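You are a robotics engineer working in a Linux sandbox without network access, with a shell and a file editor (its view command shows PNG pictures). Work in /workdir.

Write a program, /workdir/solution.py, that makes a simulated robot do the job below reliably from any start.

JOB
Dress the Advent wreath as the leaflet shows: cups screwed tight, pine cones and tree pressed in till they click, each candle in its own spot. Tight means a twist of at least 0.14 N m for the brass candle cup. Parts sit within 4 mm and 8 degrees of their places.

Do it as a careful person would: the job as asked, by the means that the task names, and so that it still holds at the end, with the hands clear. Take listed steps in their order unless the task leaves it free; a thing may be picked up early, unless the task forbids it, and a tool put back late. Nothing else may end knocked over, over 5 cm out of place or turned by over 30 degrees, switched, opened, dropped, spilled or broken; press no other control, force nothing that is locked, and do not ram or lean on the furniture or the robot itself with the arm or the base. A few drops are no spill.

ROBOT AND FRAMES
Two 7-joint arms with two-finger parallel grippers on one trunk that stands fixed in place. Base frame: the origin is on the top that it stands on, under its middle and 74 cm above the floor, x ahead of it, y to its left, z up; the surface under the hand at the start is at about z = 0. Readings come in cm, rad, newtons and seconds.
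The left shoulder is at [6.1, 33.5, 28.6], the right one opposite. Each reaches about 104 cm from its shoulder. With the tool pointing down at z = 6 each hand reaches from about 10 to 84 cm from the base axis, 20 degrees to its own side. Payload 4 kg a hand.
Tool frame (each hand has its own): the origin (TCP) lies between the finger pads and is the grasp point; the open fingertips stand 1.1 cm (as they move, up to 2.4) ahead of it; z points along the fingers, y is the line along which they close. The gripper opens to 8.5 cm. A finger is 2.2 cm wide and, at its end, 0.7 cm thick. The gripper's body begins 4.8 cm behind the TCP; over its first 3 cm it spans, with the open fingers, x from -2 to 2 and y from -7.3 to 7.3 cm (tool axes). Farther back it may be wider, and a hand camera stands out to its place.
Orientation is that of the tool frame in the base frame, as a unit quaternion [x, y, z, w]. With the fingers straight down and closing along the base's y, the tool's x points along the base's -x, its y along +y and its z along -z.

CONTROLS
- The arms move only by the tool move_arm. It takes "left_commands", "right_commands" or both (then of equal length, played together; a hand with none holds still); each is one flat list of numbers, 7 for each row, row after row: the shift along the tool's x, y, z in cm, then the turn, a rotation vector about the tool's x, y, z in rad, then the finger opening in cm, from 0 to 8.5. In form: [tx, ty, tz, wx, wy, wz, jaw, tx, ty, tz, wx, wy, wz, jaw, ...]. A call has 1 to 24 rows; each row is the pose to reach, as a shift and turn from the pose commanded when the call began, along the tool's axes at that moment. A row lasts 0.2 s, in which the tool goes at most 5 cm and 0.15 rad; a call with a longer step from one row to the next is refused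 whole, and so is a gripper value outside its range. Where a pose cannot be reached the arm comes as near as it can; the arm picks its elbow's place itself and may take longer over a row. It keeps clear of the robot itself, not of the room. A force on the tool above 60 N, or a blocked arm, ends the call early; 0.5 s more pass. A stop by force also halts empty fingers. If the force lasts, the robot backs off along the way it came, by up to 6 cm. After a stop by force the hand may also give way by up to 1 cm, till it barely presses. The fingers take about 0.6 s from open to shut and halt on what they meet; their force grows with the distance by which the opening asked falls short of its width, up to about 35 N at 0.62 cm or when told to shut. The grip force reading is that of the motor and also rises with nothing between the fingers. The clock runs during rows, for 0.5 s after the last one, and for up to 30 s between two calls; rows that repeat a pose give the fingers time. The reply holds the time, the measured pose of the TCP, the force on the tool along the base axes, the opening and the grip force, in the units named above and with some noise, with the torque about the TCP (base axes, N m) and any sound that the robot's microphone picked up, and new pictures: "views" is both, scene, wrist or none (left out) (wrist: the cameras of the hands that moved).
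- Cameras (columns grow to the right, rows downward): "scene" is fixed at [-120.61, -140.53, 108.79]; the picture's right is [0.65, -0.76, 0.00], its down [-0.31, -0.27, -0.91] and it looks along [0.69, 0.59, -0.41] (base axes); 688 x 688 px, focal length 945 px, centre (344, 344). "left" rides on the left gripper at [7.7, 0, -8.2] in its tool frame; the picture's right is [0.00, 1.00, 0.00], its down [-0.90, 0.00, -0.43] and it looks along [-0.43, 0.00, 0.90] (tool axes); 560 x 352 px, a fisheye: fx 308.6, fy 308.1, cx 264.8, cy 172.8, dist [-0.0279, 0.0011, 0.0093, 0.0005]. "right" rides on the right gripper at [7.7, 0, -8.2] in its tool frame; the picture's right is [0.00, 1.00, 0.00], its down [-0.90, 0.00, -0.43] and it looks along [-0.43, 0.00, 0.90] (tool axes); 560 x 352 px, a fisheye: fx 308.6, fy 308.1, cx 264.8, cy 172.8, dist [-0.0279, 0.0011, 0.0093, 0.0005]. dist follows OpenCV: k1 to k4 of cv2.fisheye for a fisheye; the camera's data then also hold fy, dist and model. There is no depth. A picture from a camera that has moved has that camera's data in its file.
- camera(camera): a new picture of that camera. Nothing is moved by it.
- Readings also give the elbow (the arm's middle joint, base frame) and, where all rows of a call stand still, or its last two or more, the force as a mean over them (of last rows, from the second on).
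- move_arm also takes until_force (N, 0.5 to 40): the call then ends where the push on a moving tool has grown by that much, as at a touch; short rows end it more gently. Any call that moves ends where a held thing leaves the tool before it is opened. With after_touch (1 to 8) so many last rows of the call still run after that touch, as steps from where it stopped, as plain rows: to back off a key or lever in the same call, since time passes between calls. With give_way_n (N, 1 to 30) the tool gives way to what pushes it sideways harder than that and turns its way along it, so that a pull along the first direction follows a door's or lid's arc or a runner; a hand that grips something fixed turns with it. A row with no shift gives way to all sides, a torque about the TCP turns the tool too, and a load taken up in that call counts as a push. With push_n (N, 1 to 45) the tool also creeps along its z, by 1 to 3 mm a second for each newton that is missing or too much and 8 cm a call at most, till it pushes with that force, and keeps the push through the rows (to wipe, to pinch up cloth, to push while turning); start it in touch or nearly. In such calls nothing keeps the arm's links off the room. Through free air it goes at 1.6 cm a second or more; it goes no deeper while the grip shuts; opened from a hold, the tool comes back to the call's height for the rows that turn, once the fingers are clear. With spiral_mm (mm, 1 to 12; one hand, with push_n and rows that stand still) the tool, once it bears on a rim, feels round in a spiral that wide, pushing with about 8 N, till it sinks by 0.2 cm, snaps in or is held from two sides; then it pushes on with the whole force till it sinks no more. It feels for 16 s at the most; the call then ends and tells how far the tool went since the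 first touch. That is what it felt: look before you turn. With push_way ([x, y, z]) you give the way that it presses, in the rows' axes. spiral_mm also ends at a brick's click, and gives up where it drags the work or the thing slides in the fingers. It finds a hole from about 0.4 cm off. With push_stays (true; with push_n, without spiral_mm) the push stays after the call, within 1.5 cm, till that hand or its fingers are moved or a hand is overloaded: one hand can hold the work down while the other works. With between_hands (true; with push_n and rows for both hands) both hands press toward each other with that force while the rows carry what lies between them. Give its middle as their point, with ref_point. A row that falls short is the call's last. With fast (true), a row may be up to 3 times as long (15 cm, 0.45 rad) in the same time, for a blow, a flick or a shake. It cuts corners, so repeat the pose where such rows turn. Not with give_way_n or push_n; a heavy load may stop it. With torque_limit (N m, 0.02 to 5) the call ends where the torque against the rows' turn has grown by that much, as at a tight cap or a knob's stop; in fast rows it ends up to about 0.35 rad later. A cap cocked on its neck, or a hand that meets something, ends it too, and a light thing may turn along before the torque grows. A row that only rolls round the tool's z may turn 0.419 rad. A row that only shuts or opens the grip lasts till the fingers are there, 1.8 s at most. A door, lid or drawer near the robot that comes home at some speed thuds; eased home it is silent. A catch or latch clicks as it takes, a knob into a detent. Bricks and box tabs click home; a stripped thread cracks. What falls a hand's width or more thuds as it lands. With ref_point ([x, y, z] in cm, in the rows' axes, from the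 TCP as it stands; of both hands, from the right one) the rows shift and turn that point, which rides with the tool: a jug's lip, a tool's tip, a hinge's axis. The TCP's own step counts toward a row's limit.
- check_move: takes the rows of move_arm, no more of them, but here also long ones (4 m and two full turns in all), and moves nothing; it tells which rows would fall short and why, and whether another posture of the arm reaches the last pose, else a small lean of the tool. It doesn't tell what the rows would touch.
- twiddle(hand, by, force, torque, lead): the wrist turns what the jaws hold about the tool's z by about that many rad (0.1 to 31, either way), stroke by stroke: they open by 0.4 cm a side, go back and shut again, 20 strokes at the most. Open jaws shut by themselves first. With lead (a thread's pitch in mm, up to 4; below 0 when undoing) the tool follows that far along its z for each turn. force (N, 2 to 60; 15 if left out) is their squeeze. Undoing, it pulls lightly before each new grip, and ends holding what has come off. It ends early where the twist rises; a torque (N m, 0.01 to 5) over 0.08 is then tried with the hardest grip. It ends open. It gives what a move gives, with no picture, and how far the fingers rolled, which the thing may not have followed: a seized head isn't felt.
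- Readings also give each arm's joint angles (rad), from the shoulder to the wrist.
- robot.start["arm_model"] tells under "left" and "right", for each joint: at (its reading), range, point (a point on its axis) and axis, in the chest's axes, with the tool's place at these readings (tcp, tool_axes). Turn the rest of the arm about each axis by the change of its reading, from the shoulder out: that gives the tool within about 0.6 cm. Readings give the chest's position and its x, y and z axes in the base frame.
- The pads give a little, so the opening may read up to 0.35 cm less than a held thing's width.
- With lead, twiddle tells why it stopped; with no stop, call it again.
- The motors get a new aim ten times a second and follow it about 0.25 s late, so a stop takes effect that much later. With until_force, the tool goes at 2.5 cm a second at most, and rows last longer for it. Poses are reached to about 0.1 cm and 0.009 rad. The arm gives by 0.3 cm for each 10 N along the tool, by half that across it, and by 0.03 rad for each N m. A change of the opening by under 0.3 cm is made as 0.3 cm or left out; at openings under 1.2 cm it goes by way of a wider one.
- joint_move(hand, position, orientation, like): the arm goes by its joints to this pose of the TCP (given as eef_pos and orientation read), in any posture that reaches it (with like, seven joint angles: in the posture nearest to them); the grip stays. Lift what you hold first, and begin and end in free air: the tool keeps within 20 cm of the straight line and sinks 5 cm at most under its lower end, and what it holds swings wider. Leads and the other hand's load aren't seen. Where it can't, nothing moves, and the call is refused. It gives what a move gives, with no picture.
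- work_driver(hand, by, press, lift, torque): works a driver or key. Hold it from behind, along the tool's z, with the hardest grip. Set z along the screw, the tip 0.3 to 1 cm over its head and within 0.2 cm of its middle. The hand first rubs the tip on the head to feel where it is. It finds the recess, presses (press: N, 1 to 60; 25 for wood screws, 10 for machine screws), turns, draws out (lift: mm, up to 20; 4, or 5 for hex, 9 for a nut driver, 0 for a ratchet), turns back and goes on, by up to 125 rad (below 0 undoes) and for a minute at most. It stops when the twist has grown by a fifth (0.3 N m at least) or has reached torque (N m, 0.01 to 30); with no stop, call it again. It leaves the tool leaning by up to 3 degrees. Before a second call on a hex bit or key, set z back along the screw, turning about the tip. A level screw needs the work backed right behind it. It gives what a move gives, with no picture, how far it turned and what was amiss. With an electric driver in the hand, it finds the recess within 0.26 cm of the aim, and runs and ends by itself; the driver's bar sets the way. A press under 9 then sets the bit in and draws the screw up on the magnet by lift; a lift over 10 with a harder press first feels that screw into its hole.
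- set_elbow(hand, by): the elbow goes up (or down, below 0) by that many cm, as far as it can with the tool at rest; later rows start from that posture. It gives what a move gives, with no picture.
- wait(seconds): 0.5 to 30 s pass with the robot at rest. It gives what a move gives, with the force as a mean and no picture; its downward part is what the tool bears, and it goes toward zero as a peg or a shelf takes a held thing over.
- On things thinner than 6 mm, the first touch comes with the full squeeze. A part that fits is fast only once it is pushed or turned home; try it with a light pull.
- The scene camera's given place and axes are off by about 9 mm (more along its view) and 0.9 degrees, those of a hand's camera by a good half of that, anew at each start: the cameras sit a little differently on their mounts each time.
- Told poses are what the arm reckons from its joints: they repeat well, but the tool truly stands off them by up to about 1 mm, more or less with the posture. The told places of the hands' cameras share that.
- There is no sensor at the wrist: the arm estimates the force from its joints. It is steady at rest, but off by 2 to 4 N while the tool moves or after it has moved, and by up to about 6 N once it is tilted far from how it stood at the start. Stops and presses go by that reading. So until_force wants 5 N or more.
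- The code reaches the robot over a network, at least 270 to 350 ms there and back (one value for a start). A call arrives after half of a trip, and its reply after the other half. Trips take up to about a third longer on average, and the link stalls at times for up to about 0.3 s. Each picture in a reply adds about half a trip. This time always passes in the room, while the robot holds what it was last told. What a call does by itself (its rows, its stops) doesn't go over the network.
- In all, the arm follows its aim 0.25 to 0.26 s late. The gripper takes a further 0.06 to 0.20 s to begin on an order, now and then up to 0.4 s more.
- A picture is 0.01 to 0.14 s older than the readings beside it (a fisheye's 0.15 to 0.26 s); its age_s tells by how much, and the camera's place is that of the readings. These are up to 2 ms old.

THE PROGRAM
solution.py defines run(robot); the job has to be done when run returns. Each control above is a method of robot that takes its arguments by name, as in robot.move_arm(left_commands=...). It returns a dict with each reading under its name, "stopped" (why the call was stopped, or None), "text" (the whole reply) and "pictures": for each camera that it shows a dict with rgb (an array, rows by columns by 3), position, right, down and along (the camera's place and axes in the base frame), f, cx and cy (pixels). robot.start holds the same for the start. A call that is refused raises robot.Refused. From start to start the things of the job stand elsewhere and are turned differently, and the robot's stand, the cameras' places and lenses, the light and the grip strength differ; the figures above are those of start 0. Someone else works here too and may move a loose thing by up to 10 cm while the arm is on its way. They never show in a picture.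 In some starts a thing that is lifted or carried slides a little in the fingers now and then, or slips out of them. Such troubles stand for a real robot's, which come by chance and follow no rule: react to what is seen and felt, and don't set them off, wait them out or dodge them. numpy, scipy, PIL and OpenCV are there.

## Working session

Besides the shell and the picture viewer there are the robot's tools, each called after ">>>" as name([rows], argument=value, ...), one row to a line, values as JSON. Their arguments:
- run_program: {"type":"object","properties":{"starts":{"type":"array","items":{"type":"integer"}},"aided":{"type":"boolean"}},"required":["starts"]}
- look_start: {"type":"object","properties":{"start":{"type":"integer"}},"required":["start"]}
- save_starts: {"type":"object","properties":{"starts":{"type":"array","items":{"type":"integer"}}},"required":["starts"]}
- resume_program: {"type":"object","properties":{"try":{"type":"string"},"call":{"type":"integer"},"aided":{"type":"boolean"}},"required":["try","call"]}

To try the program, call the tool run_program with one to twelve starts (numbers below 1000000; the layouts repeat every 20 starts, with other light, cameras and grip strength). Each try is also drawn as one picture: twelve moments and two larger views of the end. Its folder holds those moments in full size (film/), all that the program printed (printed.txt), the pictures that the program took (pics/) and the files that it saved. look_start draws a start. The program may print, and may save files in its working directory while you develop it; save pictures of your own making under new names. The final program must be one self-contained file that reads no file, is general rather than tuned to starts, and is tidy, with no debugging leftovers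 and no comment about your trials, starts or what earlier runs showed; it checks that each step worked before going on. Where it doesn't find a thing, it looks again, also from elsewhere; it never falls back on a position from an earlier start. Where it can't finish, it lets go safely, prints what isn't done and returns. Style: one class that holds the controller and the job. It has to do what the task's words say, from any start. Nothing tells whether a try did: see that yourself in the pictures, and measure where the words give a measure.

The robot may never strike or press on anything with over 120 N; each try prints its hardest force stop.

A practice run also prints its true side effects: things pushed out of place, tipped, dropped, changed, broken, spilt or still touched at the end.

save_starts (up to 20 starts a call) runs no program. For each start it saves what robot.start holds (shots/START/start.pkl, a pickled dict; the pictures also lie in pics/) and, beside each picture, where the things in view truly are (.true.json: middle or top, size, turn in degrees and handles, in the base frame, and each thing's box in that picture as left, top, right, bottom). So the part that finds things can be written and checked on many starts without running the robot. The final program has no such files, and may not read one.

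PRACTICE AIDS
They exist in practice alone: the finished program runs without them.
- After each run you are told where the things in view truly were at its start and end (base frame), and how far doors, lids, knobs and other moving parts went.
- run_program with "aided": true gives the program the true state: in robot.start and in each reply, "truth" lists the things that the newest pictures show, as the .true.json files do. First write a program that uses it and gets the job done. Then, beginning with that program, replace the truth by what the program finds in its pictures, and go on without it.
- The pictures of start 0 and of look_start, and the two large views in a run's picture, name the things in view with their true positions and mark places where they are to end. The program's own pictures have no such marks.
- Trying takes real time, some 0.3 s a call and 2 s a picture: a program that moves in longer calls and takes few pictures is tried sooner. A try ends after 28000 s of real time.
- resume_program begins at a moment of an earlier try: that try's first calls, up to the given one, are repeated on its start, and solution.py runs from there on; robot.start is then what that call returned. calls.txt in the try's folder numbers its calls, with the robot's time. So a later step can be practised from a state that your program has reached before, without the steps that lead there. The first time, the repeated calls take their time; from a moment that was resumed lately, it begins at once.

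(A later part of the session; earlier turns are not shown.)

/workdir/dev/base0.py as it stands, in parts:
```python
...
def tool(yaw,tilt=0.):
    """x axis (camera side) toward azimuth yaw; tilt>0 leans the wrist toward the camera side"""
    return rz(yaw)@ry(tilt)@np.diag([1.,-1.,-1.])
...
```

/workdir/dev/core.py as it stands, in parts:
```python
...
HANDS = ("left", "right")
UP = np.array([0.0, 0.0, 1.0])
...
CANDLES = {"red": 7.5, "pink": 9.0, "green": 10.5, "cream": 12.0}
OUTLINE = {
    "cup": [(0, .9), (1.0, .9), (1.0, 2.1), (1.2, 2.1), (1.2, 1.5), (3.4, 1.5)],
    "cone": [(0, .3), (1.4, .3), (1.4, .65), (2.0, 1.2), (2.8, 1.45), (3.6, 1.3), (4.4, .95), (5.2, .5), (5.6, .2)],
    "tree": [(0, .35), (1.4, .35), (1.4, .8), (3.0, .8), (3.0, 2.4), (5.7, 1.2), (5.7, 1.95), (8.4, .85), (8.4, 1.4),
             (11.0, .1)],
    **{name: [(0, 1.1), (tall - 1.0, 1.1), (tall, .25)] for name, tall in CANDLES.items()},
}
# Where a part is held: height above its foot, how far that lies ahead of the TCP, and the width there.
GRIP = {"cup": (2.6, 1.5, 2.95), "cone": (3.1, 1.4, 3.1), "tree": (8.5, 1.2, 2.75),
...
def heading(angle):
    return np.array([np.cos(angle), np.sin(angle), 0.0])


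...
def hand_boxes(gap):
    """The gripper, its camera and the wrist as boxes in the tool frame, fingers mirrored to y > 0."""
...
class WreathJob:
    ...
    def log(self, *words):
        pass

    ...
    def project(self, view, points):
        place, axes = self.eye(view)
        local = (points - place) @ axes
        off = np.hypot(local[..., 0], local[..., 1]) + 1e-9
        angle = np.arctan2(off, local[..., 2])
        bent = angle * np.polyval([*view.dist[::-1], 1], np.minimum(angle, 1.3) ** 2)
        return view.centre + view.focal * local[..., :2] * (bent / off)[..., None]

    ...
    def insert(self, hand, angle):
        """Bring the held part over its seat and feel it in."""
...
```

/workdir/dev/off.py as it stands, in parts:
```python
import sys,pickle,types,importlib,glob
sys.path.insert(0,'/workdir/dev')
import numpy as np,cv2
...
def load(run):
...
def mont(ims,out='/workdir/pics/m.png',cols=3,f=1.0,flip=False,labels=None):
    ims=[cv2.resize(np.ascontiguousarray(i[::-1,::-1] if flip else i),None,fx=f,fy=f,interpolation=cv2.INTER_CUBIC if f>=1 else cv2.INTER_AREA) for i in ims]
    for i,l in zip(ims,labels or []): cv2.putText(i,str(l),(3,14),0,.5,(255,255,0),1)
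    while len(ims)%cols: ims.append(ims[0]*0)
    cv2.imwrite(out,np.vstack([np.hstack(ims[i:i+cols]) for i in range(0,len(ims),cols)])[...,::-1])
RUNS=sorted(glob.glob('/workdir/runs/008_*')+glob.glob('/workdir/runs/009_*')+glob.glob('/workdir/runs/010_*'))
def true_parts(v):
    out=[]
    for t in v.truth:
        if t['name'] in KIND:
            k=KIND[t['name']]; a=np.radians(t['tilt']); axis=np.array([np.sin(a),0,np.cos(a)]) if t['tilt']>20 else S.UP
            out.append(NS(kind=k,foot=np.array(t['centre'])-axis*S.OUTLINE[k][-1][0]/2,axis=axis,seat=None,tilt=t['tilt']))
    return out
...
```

View /workdir/pics/m.png

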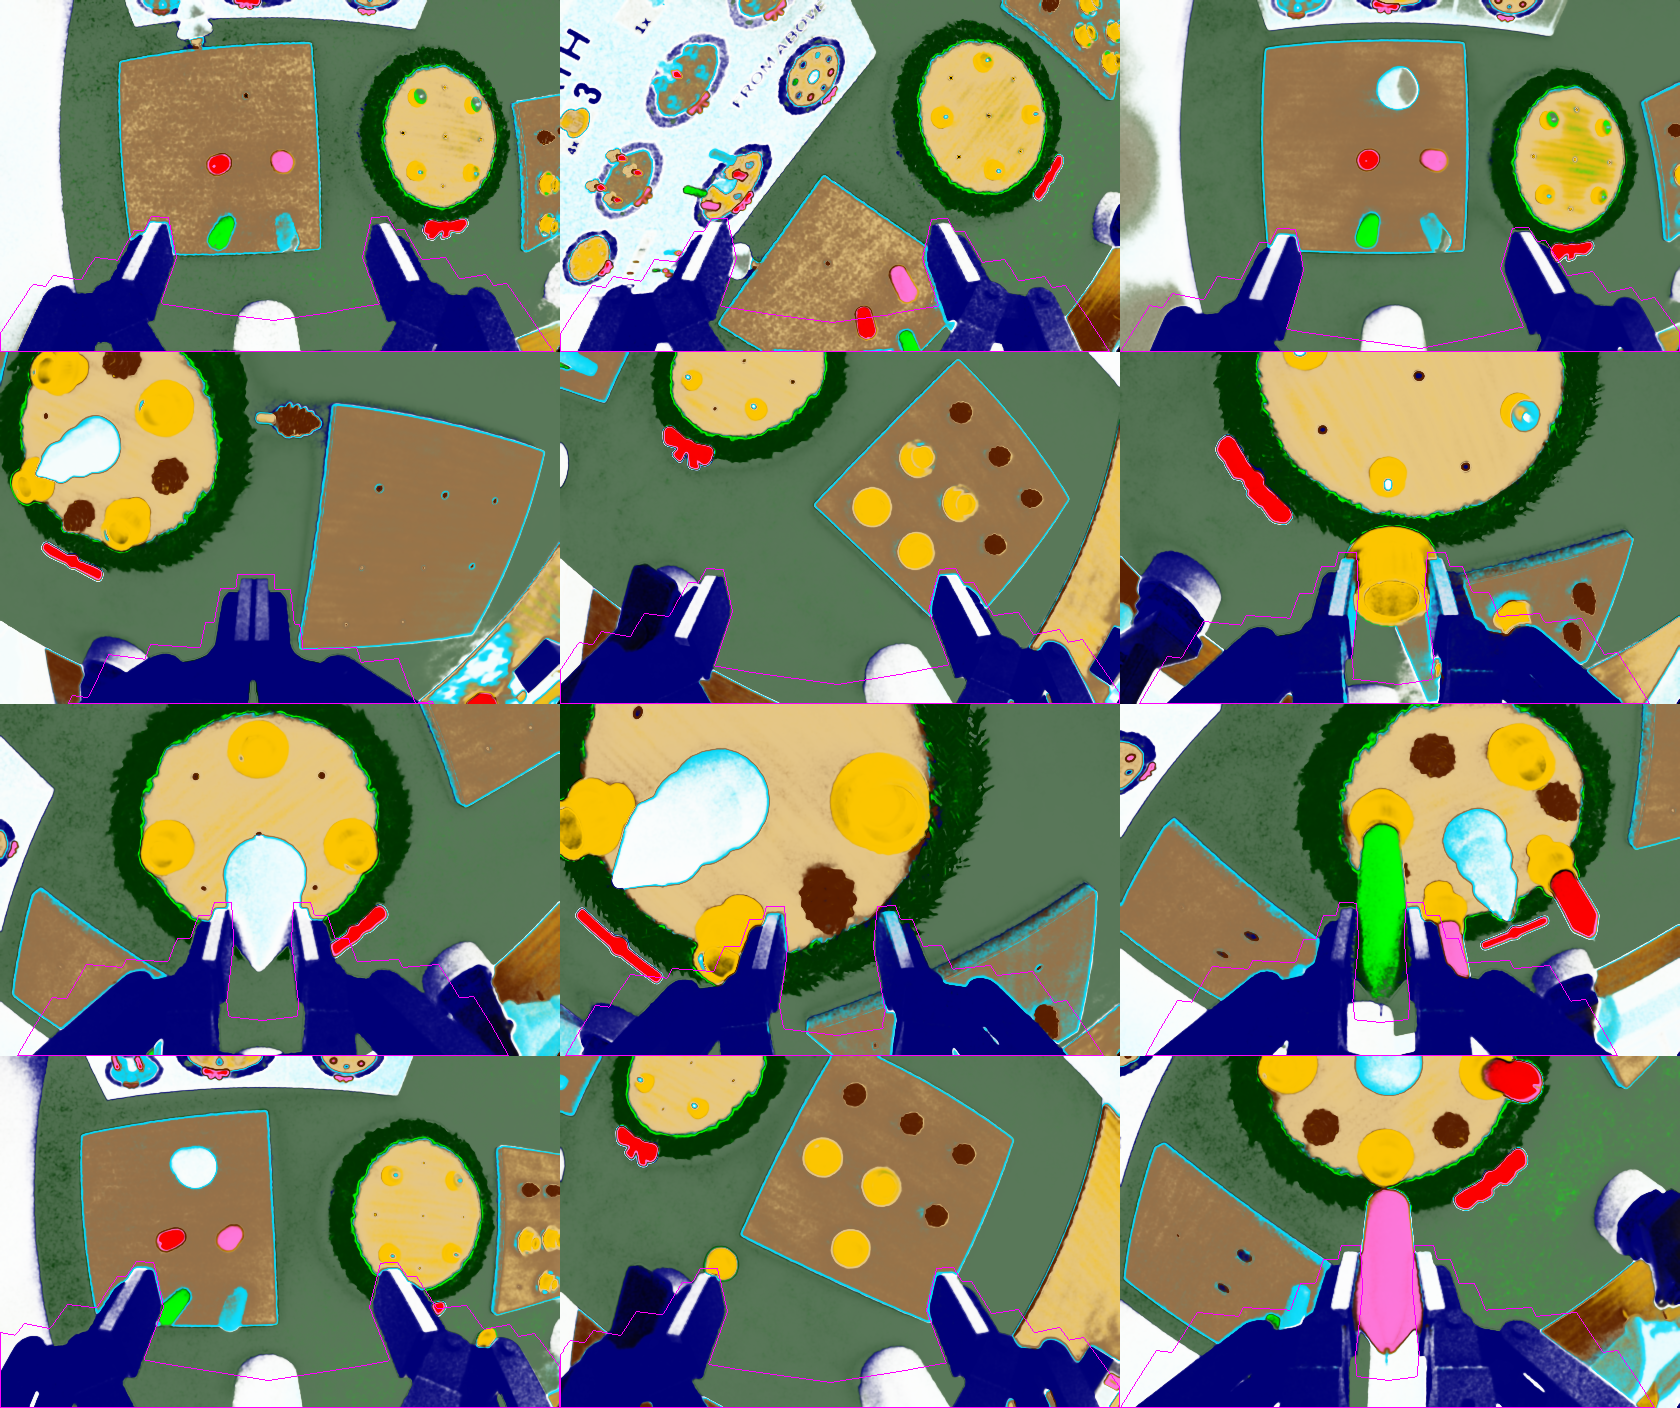

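```bash
cd /workdir && cat > dev/vis.py <<'E'
# perception under development
import sys; sys.path.insert(0,'/workdir/dev')
from off import *
from core import *
from scipy import ndimage
COLOURS = {
    "table": (-.6, (-.1, 0, 0), (.3, .02, -.02), (.022, .018)),
    "board": (-.45, (0, .21, .055), (.45, .17, .015), (.018, .018)),
    "plate": (-.4, (0, .24, .13), (.6, .17, .07), (.02, .028)),
    "fir": (-1.4, (-.6, -.065, .06), (-.25, -.03, .03), (.04, .035)),
    "dark": (-1.6, (-1, .10, -.087), (-.3, .10, -.085), (.025, .03)),
    "tree": (-.25, (0, .125, -.05), (.8, .09, -.10), (.018, .022)),
    "cup": (-1.1, (-.4, .37, .5), (.5, .18, .2), (.06, .12)),
    "cone": (-1.5, (-1.3, .26, .04), (-.25, .32, .12), (.032, .035)),
    "red": (-1.1, (-.3, .82, -.045), (0, .75, -.06), (.11, .03)),
    "pink": (-.7, (0, .5, -.06), (.45, .37, -.085), (.04, .025)),
    "green": (-.7, (-.1, .005, .102), (.35, -.005, .06), (.022, .022)),
    "cream": (-.5, (0, .163, .03), (.65, .105, -.05), (.017, .02)),
}
NAMES=list(COLOURS)
PEG={"cone":1.4,"tree":3.0}
def tint(rgb):
    logs = np.log(rgb + np.float32(10))
    return np.stack([logs.mean(axis=-1), logs[..., 0] - logs[..., 1], logs[..., 1] - logs[..., 2]], axis=-1)
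def misfit(tints, loose, name):
    dimmest, dim, bright, spread = COLOURS[name]
    light = tints[..., 0]
    share = np.clip((light - dim[0]) / (bright[0] - dim[0]), 0, 1)[..., None]
    off = (tints[..., 1:] - np.float32(dim[1:]) - share * np.float32(np.subtract(bright, dim)[1:]))
    off = off ** 2 / (np.float32(spread) ** 2 + loose[..., None] ** 2)
    return off.sum(axis=-1) + ((light - np.clip(light, dimmest, bright[0])) / .1) ** 2
def balance(views):
    tints = np.vstack([tint(cv2.blur(v.rgb, (4, 4))[::4, ::4]).reshape(-1, 3) for v in views])
    tints = tints[(tints[:, 0] > 4.5) & (tints[:, 0] < 5.35)]
    table = np.array([0, -.09, .11])
    for radius in (.1, .08, .06, .04, .03):
        table = np.median(tints[np.linalg.norm((tints - table)[:, 1:], axis=1) < radius], axis=0)
    return table.astype(np.float32)
def sample(picture, pixels, border=0):
    flat = pixels.reshape(-1, 2).astype(np.float32)
    rows = np.resize(flat, (len(flat) // 1000 + 1, 1000, 2))
    out = cv2.remap(picture, rows, None, cv2.INTER_LINEAR, borderValue=border)
    return out.reshape(-1, *picture.shape[2:])[:len(flat)].reshape(*pixels.shape[:-1], *picture.shape[2:])
def rings(part, outline=None):
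    outline = outline or OUTLINE[part.kind]
    dense = np.vstack([np.linspace(a, b, 2 + int((b[0] - a[0]) / 1.2)) for a, b in zip(outline, outline[1:])])
    dense = dense[dense[:, 0] > part.sunk - .01]
    turn = np.linspace(0, 2 * np.pi, 36, endpoint=False)
    circle = np.c_[np.cos(turn), np.sin(turn)] @ np.linalg.svd(np.reshape(part.axis, (1, 3)))[2][1:]
    return part.foot + dense[:, :1, None] * part.axis + dense[:, 1:, None] * circle
def paint(mask, pixels):
    for a, b in zip(pixels, pixels[1:]):
        cv2.fillConvexPoly(mask, cv2.convexHull(np.round(np.vstack([a, b]) * 8).astype(np.int32)), 1, shift=3)
    return mask

class Vis(WreathJob):
    def prepare(self, view):
        view.smooth = cv2.GaussianBlur(view.rgb, (0, 0), .7)
        view.blocked = np.zeros(view.rgb.shape[:2], np.uint8)
        place, axes = view.tool
        for low, high in hand_boxes(view.gap + .2)[:6]:
            grid = np.stack(np.meshgrid(*np.linspace(low, high, 4).T), axis=-1).reshape(-1, 3)
            for side in (-1, 1):
                paint(view.blocked, [self.project(view, place + grid * (1, side, 1) @ axes.T)] * 2)
    def shares(self, view, rgb):
        tints = tint(rgb) - self.table[view.hand]
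        loose = np.clip((rgb.max(axis=-1) - np.float32(243)) / 200, 0, 1)
        odds = [(1 + misfit(tints, loose, name) / 6) ** -4 / np.sqrt(np.prod(spread) * (bright[0] - dimmest))
                for name, (dimmest, _, bright, spread) in COLOURS.items()]
        return dict(zip(COLOURS, odds / (sum(odds) + .1)))
    def likeness(self, view, rgb, kind):
        shares = self.shares(view, rgb)
        return shares[kind] + .6 * shares.get({"tree": "cream", "cream": "tree"}.get(kind), 0)
    def contour(self, view, part):
        points = rings(part)
        pixels = self.project(view, points)
        corner = pixels.min(axis=(0, 1)) - 2
        size = pixels.max(axis=(0, 1)) + 2 - corner
        zoom = 300 / size.max()
        mask = paint(np.zeros(np.ceil(zoom * size[::-1]).astype(int), np.uint8), zoom * (pixels - corner))
        edge = max(cv2.findContours(mask, cv2.RETR_EXTERNAL, cv2.CHAIN_APPROX_NONE)[0], key=len)[:, 0].astype(float)
        edge = ndimage.gaussian_filter1d(edge, 2.5, axis=0, mode="wrap") / zoom + corner
        along = (np.roll(edge, -2, axis=0) - np.roll(edge, 2, axis=0))[::10]
        normals = along[:, ::-1] * (-1, 1) / (np.linalg.norm(along, axis=1, keepdims=True) + 1e-9)
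        nearest = np.linalg.norm(edge[::10, None] - pixels.reshape(-1, 2), axis=2).argmin(axis=1)
        keep = nearest >= (36 if part.sunk and part.kind in CANDLES else 0)
        return edge[::10][keep], normals[keep], points.reshape(-1, 3)[nearest[keep]]
    def hidden(self, view, part):
        mask, eye = view.blocked.copy(), self.eye(view)[0]
        far = np.linalg.norm(part.foot + 2 * part.axis - eye)
        for other in self.parts:
            if other is not part and np.linalg.norm(other.foot + 2 * other.axis - eye) < far and np.linalg.norm(other.foot - part.foot) > 1:
                paint(mask, self.project(view, rings(other)))
        return mask
    def edges(self, view, part, hidden, within):
        """For points on a part's outline: places, normals, how far out the picture's edge lies, and how sure."""
        pixels, normals, points = self.contour(view, part)
        scale = view.focal[0] / np.linalg.norm(points.mean(axis=0) - self.eye(view)[0])
        sigma = max(within * scale, .8)
        free = (sample(hidden, pixels + 2 * normals, 1) == 0) & (sample(hidden, pixels - 2 * normals, 1) == 0)
        pixels, normals, points = pixels[free], normals[free], points[free]
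        if not free.any():
            return None
        step = max(.5, sigma / 5)
        reach = int(2.5 * sigma / step) + 1
        lines = pixels[:, None] + step * np.arange(-reach - 6, reach + 7)[:, None] * normals[:, None]
        rgb = sample(view.smooth, lines).astype(np.float32)
        like = self.likeness(view, rgb, part.kind)
        peg = (points - part.foot) @ part.axis < PEG.get(part.kind, 0) - .2
        if peg.any():
            like[peg] = 1 - self.shares(view, rgb[peg])["table"]
        like = ndimage.uniform_filter1d(like, 5, axis=1)
        change = (rgb[:, 8:-4] - rgb[:, 4:-8]) / (rgb[:, 6:-6].mean(axis=2, keepdims=True) + 30)
        contrast = np.sqrt(change.mean(axis=2) ** 2 * CH[0] + (np.diff(change, axis=2) ** 2).sum(axis=2) * CH[1])
        edge = contrast * (.05 + like[:, 2:-10]) * (1 - CH[2] * like[:, 10:-2]) * (sample(hidden, lines[:, 6:-6], 1) == 0)
        edge = (edge / (edge.max(axis=1, keepdims=True) + CH[3])) ** 3
        offsets = step * np.arange(-reach, reach + 1)
        odds = edge * np.exp(-.5 * (offsets / sigma) ** 2)
        return SimpleNamespace(points=points, normals=normals, pixels=pixels, off=odds @ offsets / (odds.sum(axis=1) + 1e-9), sure=odds.max(axis=1), scale=scale, share=free.mean(), view=view,
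                               inside=like[:, reach+1], peg=peg)
    def fit(self, parts, views, freedom, pivot, within=.5):
        """Move parts as one body, by the twists in freedom, till their outlines lie on the pictures' edges."""
        pairs = [(view, part, self.hidden(view, part)) for view in views for part in parts]
        freedom, total = np.array(freedom, float), np.zeros(len(freedom))
        for within in np.geomspace(within, .06, 7):
            found = [e for e in (self.edges(*pair, within) for pair in pairs) if e]
            if not found:
                return 0.0
            slopes = np.vstack([np.stack([((self.project(e.view, e.points + .01 * (twist[:3] + np.cross(twist[3:], e.points - pivot))) - self.project(e.view, e.points)) * e.normals).sum(axis=1) * 100 for twist in freedom], axis=1) for e in found])
            weights = np.concatenate([e.sure / (1 + (.05 * e.scale) ** 2) for e in found]) * CH[4]
            off = np.concatenate([e.off for e in found])
            step = np.linalg.solve(slopes.T * weights @ slopes + np.eye(len(freedom)), slopes.T * weights @ off * 1.3 - total)
            total += step
            shift, turn = (step @ freedom)[:3], Rotation.from_rotvec((step @ freedom)[3:])
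            for part in parts:
                part.foot, part.axis = pivot + shift + turn.apply(part.foot - pivot), turn.apply(part.axis)
            pivot = pivot + shift
        self.found=found
        return np.concatenate([e.sure for e in found]).mean()
CH=[.25,2.,.75,.02,.3]
def vload(r):
    J,V=load(r); J.__class__=Vis
    J.table={h:balance([v for v in V[:16] if v.hand==h][:2]) for h in HANDS}
    for v in V: J.prepare(v)
    return J,V
def sunk(p):
    if p.axis[2]<.99: return 0
    if p.kind in CANDLES: return 1.6 if .1<p.foot[2]<.4 else 2. if 4.8<p.foot[2]<5.2 else 0
    return 1.4 if p.kind!='cup' and p.foot[2]<1.2 else 0
def tparts(v):
    P=true_parts(v)
    for p in P: p.sunk=sunk(p)
    return P
def crop(J,v,parts,size=280,found=None):
    im=cv2.resize(v.rgb,None,fx=4,fy=4,interpolation=cv2.INTER_CUBIC); px=np.vstack([J.contour(v,p)[0] for p in parts])
    for q in px: cv2.circle(im,tuple(np.round(4*q+1.5).astype(int)),2,(0,255,255),-1)
    for e in found or []:
        if e.view is v:
            for q,s in zip(e.pixels+e.normals*e.off[:,None],e.sure): cv2.circle(im,tuple(np.round(4*q+1.5).astype(int)),2,(255,0,255) if s<.3 else (0,255,0),-1)
    c=(px.min(0)+px.max(0))/2; s=int(np.ptp(px,axis=0).max()*2.6)
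    return cv2.resize(cv2.getRectSubPix(im,(2*s,2*s),tuple(4*c)),(size,size),interpolation=cv2.INTER_AREA)
XY=[(1,0,0,0,0,0),(0,1,0,0,0,0)]
E
python3 - <<'E'
s=open('/workdir/dev/core.py').read()
s=s.replace('(1.0, .9), (1.0, 2.1), (1.2, 2.1), (1.2, 1.5), (3.4, 1.5)','(1.2, .9), (1.2, 2.1), (1.4, 2.1), (1.4, 1.5), (3.4, 1.5)')
open('/workdir/dev/core.py','w').write(s)
E
cat > /tmp/t1.py <<'E'
import sys,time; sys.path.insert(0,'/workdir/dev')
from vis import *
rng=np.random.default_rng(0); R={}; ims=[]; L=[]
for r in RUNS[::int(sys.argv[1])]:
    J,V=vload(r)
    for v,nx in zip(V,V[1:]):
        if not(v.tag.startswith('pick') and nx.tag.startswith('pick') and not v.held[v.hand] and not nx.held[v.hand] and v.gap>6.5): continue
        P=tparts(v); p=min(P,key=lambda p:np.linalg.norm(p.foot[:2]-nx.tool[0][:2])); J.parts=P; t=p.foot.copy()
        a=rng.uniform(0,7); p.foot=p.foot+.5*heading(a)
        t0=time.time(); s=J.fit([p],[v],XY,p.foot,.4); e=v.tool[1].T@(p.foot-t)
        R.setdefault(p.kind,[]).append([*e[:2],s,time.time()-t0])
        if np.linalg.norm(e)>.15 or r==RUNS[0] and len(R[p.kind])<2: ims.append(crop(J,v,[p],found=J.found)); L.append(f'{r[-2:]} {v.index} {e[:2]} {s:.2f}')
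for k,x in R.items(): x=np.array(x); print(k,len(x),'mean',x.mean(0),'sd',x.std(0),'max',np.abs(x).max(0),'min score',x[:,2].min().round(2))
mont(ims[:24],cols=6,labels=L)
E
time python3 /tmp/t1.py 1
```

```text
cup 68 mean [0.01 0.02 0.7  0.03] sd [0.05 0.05 0.04 0.  ] max [0.17 0.13 0.81 0.04] min score 0.48
tree 16 mean [-0.05  0.03  0.46  0.04] sd [0.05 0.05 0.04 0.  ] max [0.15 0.1  0.51 0.04] min score 0.39
cone 67 mean [-0.03  0.    0.5   0.03] sd [0.05 0.06 0.02 0.  ] max [0.15 0.12 0.57 0.03] min score 0.45
red 17 mean [0.25 0.03 0.51 0.02] sd [0.05 0.04 0.07 0.  ] max [0.35 0.1  0.59 0.02] min score 0.32
pink 17 mean [0.13 0.02 0.65 0.02] sd [0.06 0.03 0.07 0.  ] max [0.25 0.1  0.7  0.02] min score 0.37
green 17 mean [0.12 0.02 0.52 0.02] sd [0.05 0.04 0.03 0.  ] max [0.26 0.09 0.56 0.02] min score 0.47
cream 17 mean [0.12 0.01 0.53 0.02] sd [0.05 0.04 0.05 0.  ] max [0.2  0.11 0.59 0.03] min score 0.43
real	0m16.460s
user	0m15.817s
sys	0m0.837s
```

View /workdir/pics/m.png

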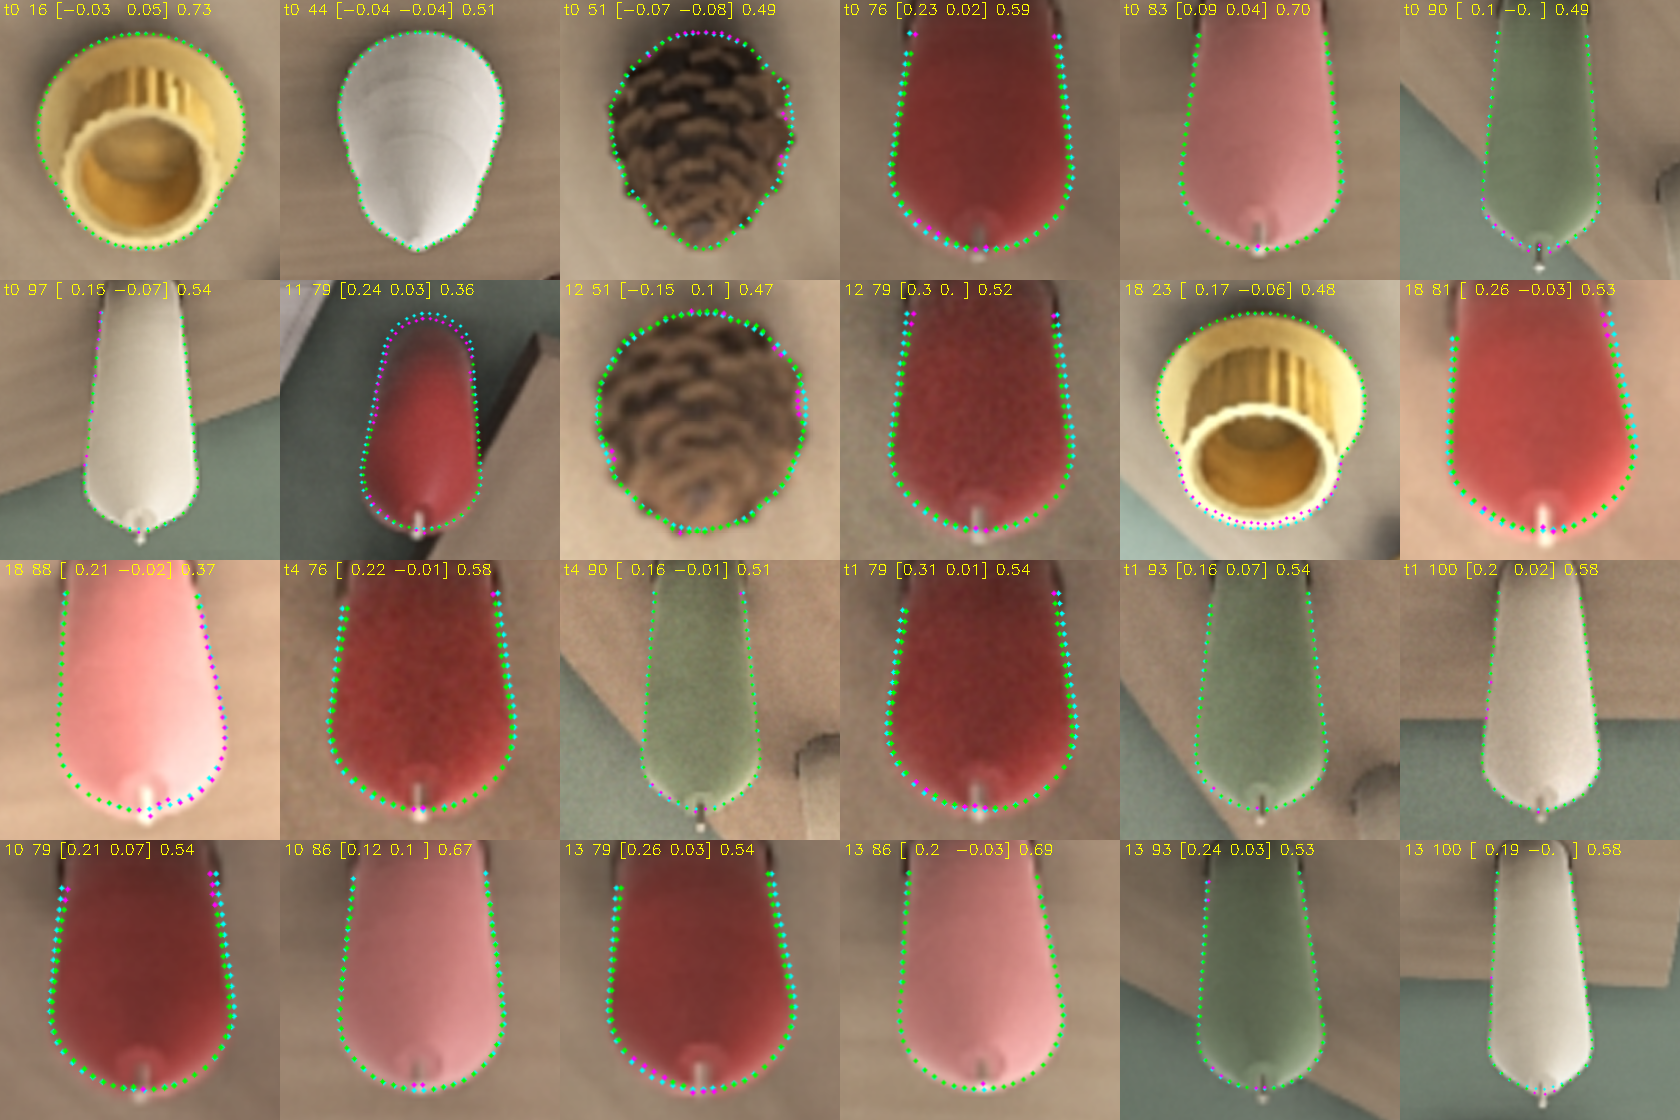

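```bash
cd /workdir && python3 - <<'E'
s=open('dev/vis.py').read()
s=s.replace("""{"tree": "cream", "cream": "tree"}""","""{"tree": "cream", "cream": "tree", "red": "pink"}""")
s=s.replace("np.arange(-reach - 6, reach + 7)","np.arange(-reach - 7, reach + 8)").replace("(rgb[:, 8:-4] - rgb[:, 4:-8]) / (rgb[:, 6:-6]","(rgb[:, 9:-5] - rgb[:, 5:-9]) / (rgb[:, 7:-7]").replace("like[:, 2:-10]) * (1 - CH[2] * like[:, 10:-2]) * (sample(hidden, lines[:, 6:-6], 1)","like[:, 2:-12]) * (1 - CH[2] * like[:, 12:-2]) * (sample(hidden, lines[:, 7:-7], 1)")
s=s.replace("(rgb[:, 7:-7].mean(axis=2, keepdims=True) + 30)","(rgb.mean(axis=(1, 2), keepdims=True) + 30)")
open('dev/vis.py','w').write(s)
E
cat > /tmp/t2.py <<'E'
import sys,time; sys.path.insert(0,'/workdir/dev')
from vis import *
R={}
for r in RUNS[::2]:
    J,V=vload(r)
    for v in V:
        P=tparts(v); J.parts=P
        for p in P:
            if p.tilt>1: continue
            d=np.linalg.norm(p.foot+p.axis*OUTLINE[p.kind][-1][0]*.7-J.eye(v)[0]); c=J.project(v,p.foot+2*UP)
            if d>24 or not(30<c[0]<530 and 20<c[1]<300): continue
            e=J.edges(v,p,J.hidden(v,p),.15)
            if e is None: continue
            h=(e.points-p.foot)@p.axis; rr=np.linalg.norm(e.points-p.foot-h[:,None]*p.axis,axis=1)
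            up=J.project(v,e.points+.1*UP)-J.project(v,e.points); up=(up*e.normals).sum(1)*10/e.scale
            k=p.kind
            if k in CANDLES: h=h-CANDLES[k]
            R.setdefault(k,[]).append(np.c_[h,rr,e.off/e.scale,e.sure,up])
for k,x in R.items():
    x=np.vstack(x); print(k)
    for key in np.unique(x[:,:2].round(1),axis=0):
        g=x[(np.abs(x[:,:2]-key).max(1)<.051)&(x[:,3]>.15)]
        if len(g)>60 and (k not in CANDLES or key[0]>-2.5):
            A=np.c_[np.ones(len(g)),g[:,4]]; c=np.linalg.solve(A.T@A+np.diag([0,.5]),A.T@g[:,2]); print('   ',key,len(g),'off',np.median(g[:,2]).round(3),'fit const,up',c,'up range',np.percentile(g[:,4],[10,90]))
E
time python3 /tmp/t2.py
```

```text
cup
    [0.  0.9] 880 off -0.045 fit const,up [-0.05 -0.01] up range [-0.79 -0.62]
    [1.2 2.1] 22767 off -0.011 fit const,up [0.   0.06] up range [-0.59  0.18]
    [1.4 2.1] 16587 off -0.001 fit const,up [-0.    0.04] up range [-0.32  0.34]
    [2.4 1.5] 570 off -0.018 fit const,up [-0.02  0.  ] up range [-0.02  0.52]
    [3.4 1.5] 16959 off -0.023 fit const,up [-0.02 -0.01] up range [0.22 0.76]
cone
    [0.  0.3] 423 off 0.02 fit const,up [ 0.01 -0.05] up range [-0.42 -0.09]
    [1.4 0.6] 953 off -0.009 fit const,up [0.01 0.01] up range [-0.8 -0.6]
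    [1.4 0.7] 953 off -0.009 fit const,up [0.01 0.01] up range [-0.8 -0.6]
    [2.  1.2] 9553 off -0.035 fit const,up [-0.01  0.06] up range [-0.59 -0.28]
    [2.8 1.4] 15412 off -0.023 fit const,up [-0.02  0.01] up range [-0.3   0.18]
    [2.8 1.5] 15412 off -0.023 fit const,up [-0.02  0.01] up range [-0.3   0.18]
    [3.6 1.3] 9362 off 0.015 fit const,up [-0.06  0.24] up range [0.18 0.4 ]
    [4.4 0.9] 6439 off 0.062 fit const,up [ 0.07 -0.03] up range [0.41 0.52]
    [4.4 1. ] 6439 off 0.062 fit const,up [ 0.07 -0.03] up range [0.41 0.52]
    [5.2 0.5] 4226 off 0.059 fit const,up [ 0.07 -0.02] up range [0.51 0.66]
    [5.6 0.2] 1975 off 0.085 fit const,up [0.03 0.06] up range [0.64 0.88]
tree
    [3.  2.4] 6535 off 0.007 fit const,up [0.02 0.1 ] up range [-0.38  0.16]
    [3.9 2. ] 98 off 0.081 fit const,up [0.06 0.05] up range [0.18 0.38]
    [5.7 1.9] 1799 off 0.013 fit const,up [-0.   0.1] up range [-0.    0.32]
    [5.7 2. ] 1799 off 0.013 fit const,up [-0.   0.1] up range [-0.    0.32]
    [6.6 1.6] 315 off 0.038 fit const,up [ 0.04 -0.02] up range [0.29 0.39]
    [8.4 1.4] 1627 off 0.048 fit const,up [0.03 0.08] up range [-0.12  0.48]
    [9.3 1. ] 704 off 0.085 fit const,up [ 0.1  -0.04] up range [0.49 0.56]
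    [10.1  0.5] 814 off 0.09 fit const,up [0.07 0.03] up range [0.51 0.61]
    [11.   0.1] 412 off 0.101 fit const,up [0.09 0.01] up range [0.55 0.93]
red
    [-2.1  1.1] 670 off -0.009 fit const,up [-0.   -0.01] up range [-0.02  0.01]
    [-1.   1.1] 2188 off -0.078 fit const,up [-0.03 -0.11] up range [0.   0.66]
    [0.  0.2] 308 off 0.001 fit const,up [ 0.17 -0.23] up range [0.7  0.91]
    [0.  0.3] 308 off 0.001 fit const,up [ 0.17 -0.23] up range [0.7  0.91]
pink
    [-2.1  1.1] 413 off -0.002 fit const,up [-0.   -0.03] up range [-0.02  0.02]
    [-1.   1.1] 974 off -0.063 fit const,up [-0.03 -0.07] up range [0.   0.73]
    [0.  0.2] 190 off 0.02 fit const,up [ 0.28 -0.35] up range [0.74 0.94]
    [0.  0.3] 190 off 0.02 fit const,up [ 0.28 -0.35] up range [0.74 0.94]
cream
    [-2.1  1.1] 293 off 0.012 fit const,up [0.02 0.  ] up range [-0.04  0.04]
    [-1.   1.1] 703 off -0.03 fit const,up [-0.   -0.04] up range [-0.    0.75]
    [0.  0.2] 227 off 0.044 fit const,up [ 0.07 -0.04] up range [0.76 1.05]
    [0.  0.3] 227 off 0.044 fit const,up [ 0.07 -0.04] up range [0.76 1.05]
green
    [-2.2  1.1] 335 off 0.0 fit const,up [-0.    0.03] up range [-0.03  0.03]
    [-1.   1.1] 618 off -0.064 fit const,up [-0.03 -0.08] up range [-0.    0.71]
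    [0.  0.2] 130 off -0.018 fit const,up [ 0.09 -0.15] up range [0.73 1.01]
    [0.  0.3] 130 off -0.018 fit const,up [ 0.09 -0.15] up range [0.73 1.01]
real	0m17.546s
user	0m17.014s
sys	0m0.567s
```

```bash
cd /workdir && python3 - <<'E'
s=open('dev/core.py').read()
a=s.index('OUTLINE = {'); b=s.index('# Where a part is held')
s=s[:a]+'''OUTLINE = {
    "cup": [(0, .87), (1.25, .87), (1.25, 2.1), (1.42, 2.1), (1.42, 1.48), (3.4, 1.48)],
    "cone": [(0, .3), (1.4, .3), (1.4, .65), (2.0, 1.16), (2.8, 1.43), (3.6, 1.33), (4.4, 1.03), (5.2, .59), (5.6, .3)],
    "tree": [(0, .35), (1.4, .35), (1.4, .8), (3.1, .8), (3.1, 2.42), (5.8, 1.3), (5.8, 1.96), (8.5, .9), (8.5, 1.45),
             (11.0, .2)],
    **{name: [(0, 1.1), (tall - 1.15, 1.1), (tall, .28)] for name, tall in CANDLES.items()},
}
'''+s[b:]
open('dev/core.py','w').write(s)
E
python3 /tmp/t1.py 1
cat >> dev/vis.py <<'E'
def votes(J, views, points):
    """The share of the views in which each point has each colour."""
    total, count = 0, 0
    for view in views:
        pixels = J.project(view, points)
        free = sample(view.blocked, pixels, 1) == 0
        shares = np.dstack(list(J.shares(view, cv2.resize(view.rgb, None, fx=.5, fy=.5, interpolation=cv2.INTER_AREA)).values()))
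        weight = free * (np.linalg.norm(points - J.eye(view)[0], axis=-1) < 75)
        total = total + weight[..., None] * np.concatenate([sample(np.ascontiguousarray(shares[..., i:i + 4],np.float32), pixels / 2 - .25) for i in (0, 4, 8)], axis=-1)
        count = count + weight
    return dict(zip(COLOURS, np.moveaxis(total / (count[..., None] + .3), -1, 0))), count
E
cat > /tmp/a.py <<'E'
import sys,time; sys.path.insert(0,'/workdir/dev')
from vis import *
ims=[]
for r in ('009_start4','009_start18','010_start16'):
    J,V=vload(r)
    G=np.moveaxis(np.mgrid[-4:80:1.,-64:64:1.,.8:12:1.],0,-1)
    t=time.time(); P,n=votes(J,V[:16],G); print(time.time()-t)
    A=np.stack(list(P.values()),-1)
    im=[(A[:,:,1]@PAL),np.repeat(n[:,:,2:3]*25,3,2).clip(0,255),((A[...,5:].max(2)**2)@PAL[5:]).clip(0,255)]
    ims+=[i.astype(np.uint8) for i in im]
mont(ims,cols=3,f=4.4,flip=True)
E
python3 /tmp/a.py
```

```text
cup 68 mean [0.01 0.01 0.71 0.03] sd [0.05 0.05 0.04 0.  ] max [0.18 0.12 0.8  0.04] min score 0.48
tree 16 mean [0.02 0.02 0.64 0.03] sd [0.05 0.05 0.02 0.  ] max [0.12 0.1  0.68 0.04] min score 0.6
cone 67 mean [0.03 0.   0.51 0.03] sd [0.05 0.06 0.02 0.  ] max [0.17 0.12 0.57 0.04] min score 0.47
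red 17 mean [0.08 0.02 0.71 0.02] sd [0.05 0.04 0.06 0.  ] max [0.21 0.09 0.76 0.02] min score 0.54
pink 17 mean [0.05 0.02 0.67 0.02] sd [0.06 0.03 0.07 0.  ] max [0.16 0.1  0.71 0.03] min score 0.38
green 17 mean [0.04 0.02 0.58 0.02] sd [0.05 0.04 0.03 0.  ] max [0.17 0.09 0.63 0.03] min score 0.52
cream 17 mean [0.02 0.01 0.55 0.02] sd [0.05 0.04 0.05 0.  ] max [0.1  0.1  0.62 0.03] min score 0.43
0.6751499176025391Traceback (most recent call last):
  File "/tmp/a.py", line 9, in <module>
    im=[(A[:,:,1]@PAL),np.repeat(n[:,:,2:3]*25,3,2).clip(0,255),((A[...,5:].max(2)**2)@PAL[5:]).clip(0,255)]
                  ^^^
NameError: name 'PAL' is not defined
```

View /workdir/pics/m.png

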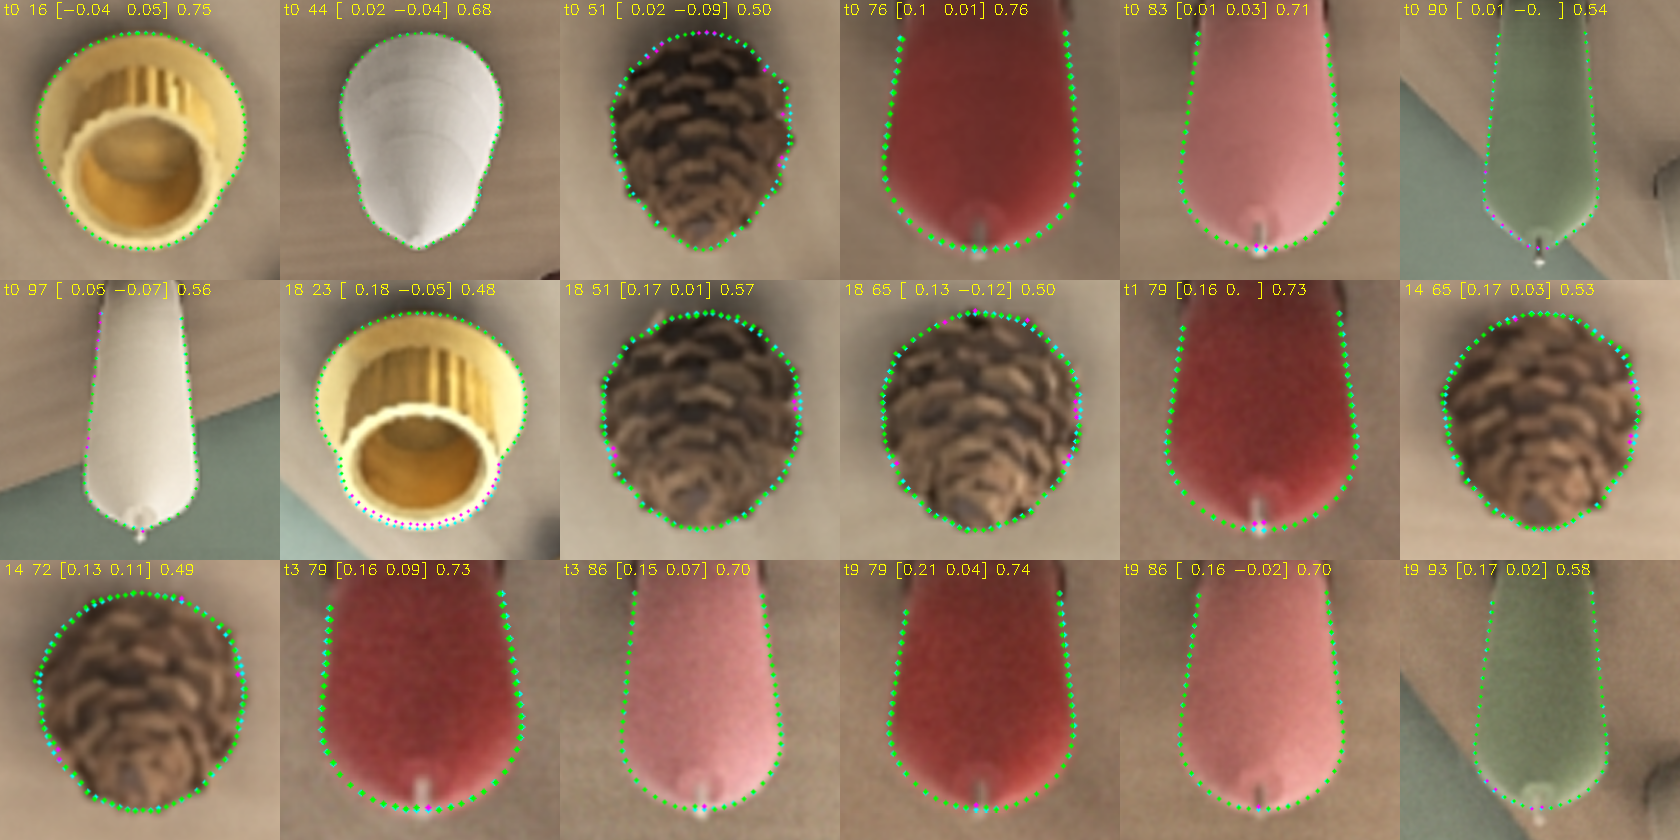

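```bash
cd /workdir && cat >> dev/vis.py <<'E'
PAL=np.array([(90,120,90),(150,110,70),(230,200,140),(0,50,0),(0,0,120),(255,255,255),(255,200,0),(160,70,0),(255,0,0),(255,120,220),(0,255,0),(0,220,255)])
E
python3 /tmp/a.py
```

```text
0.6728291511535645
0.679478645324707
0.6635336875915527
```

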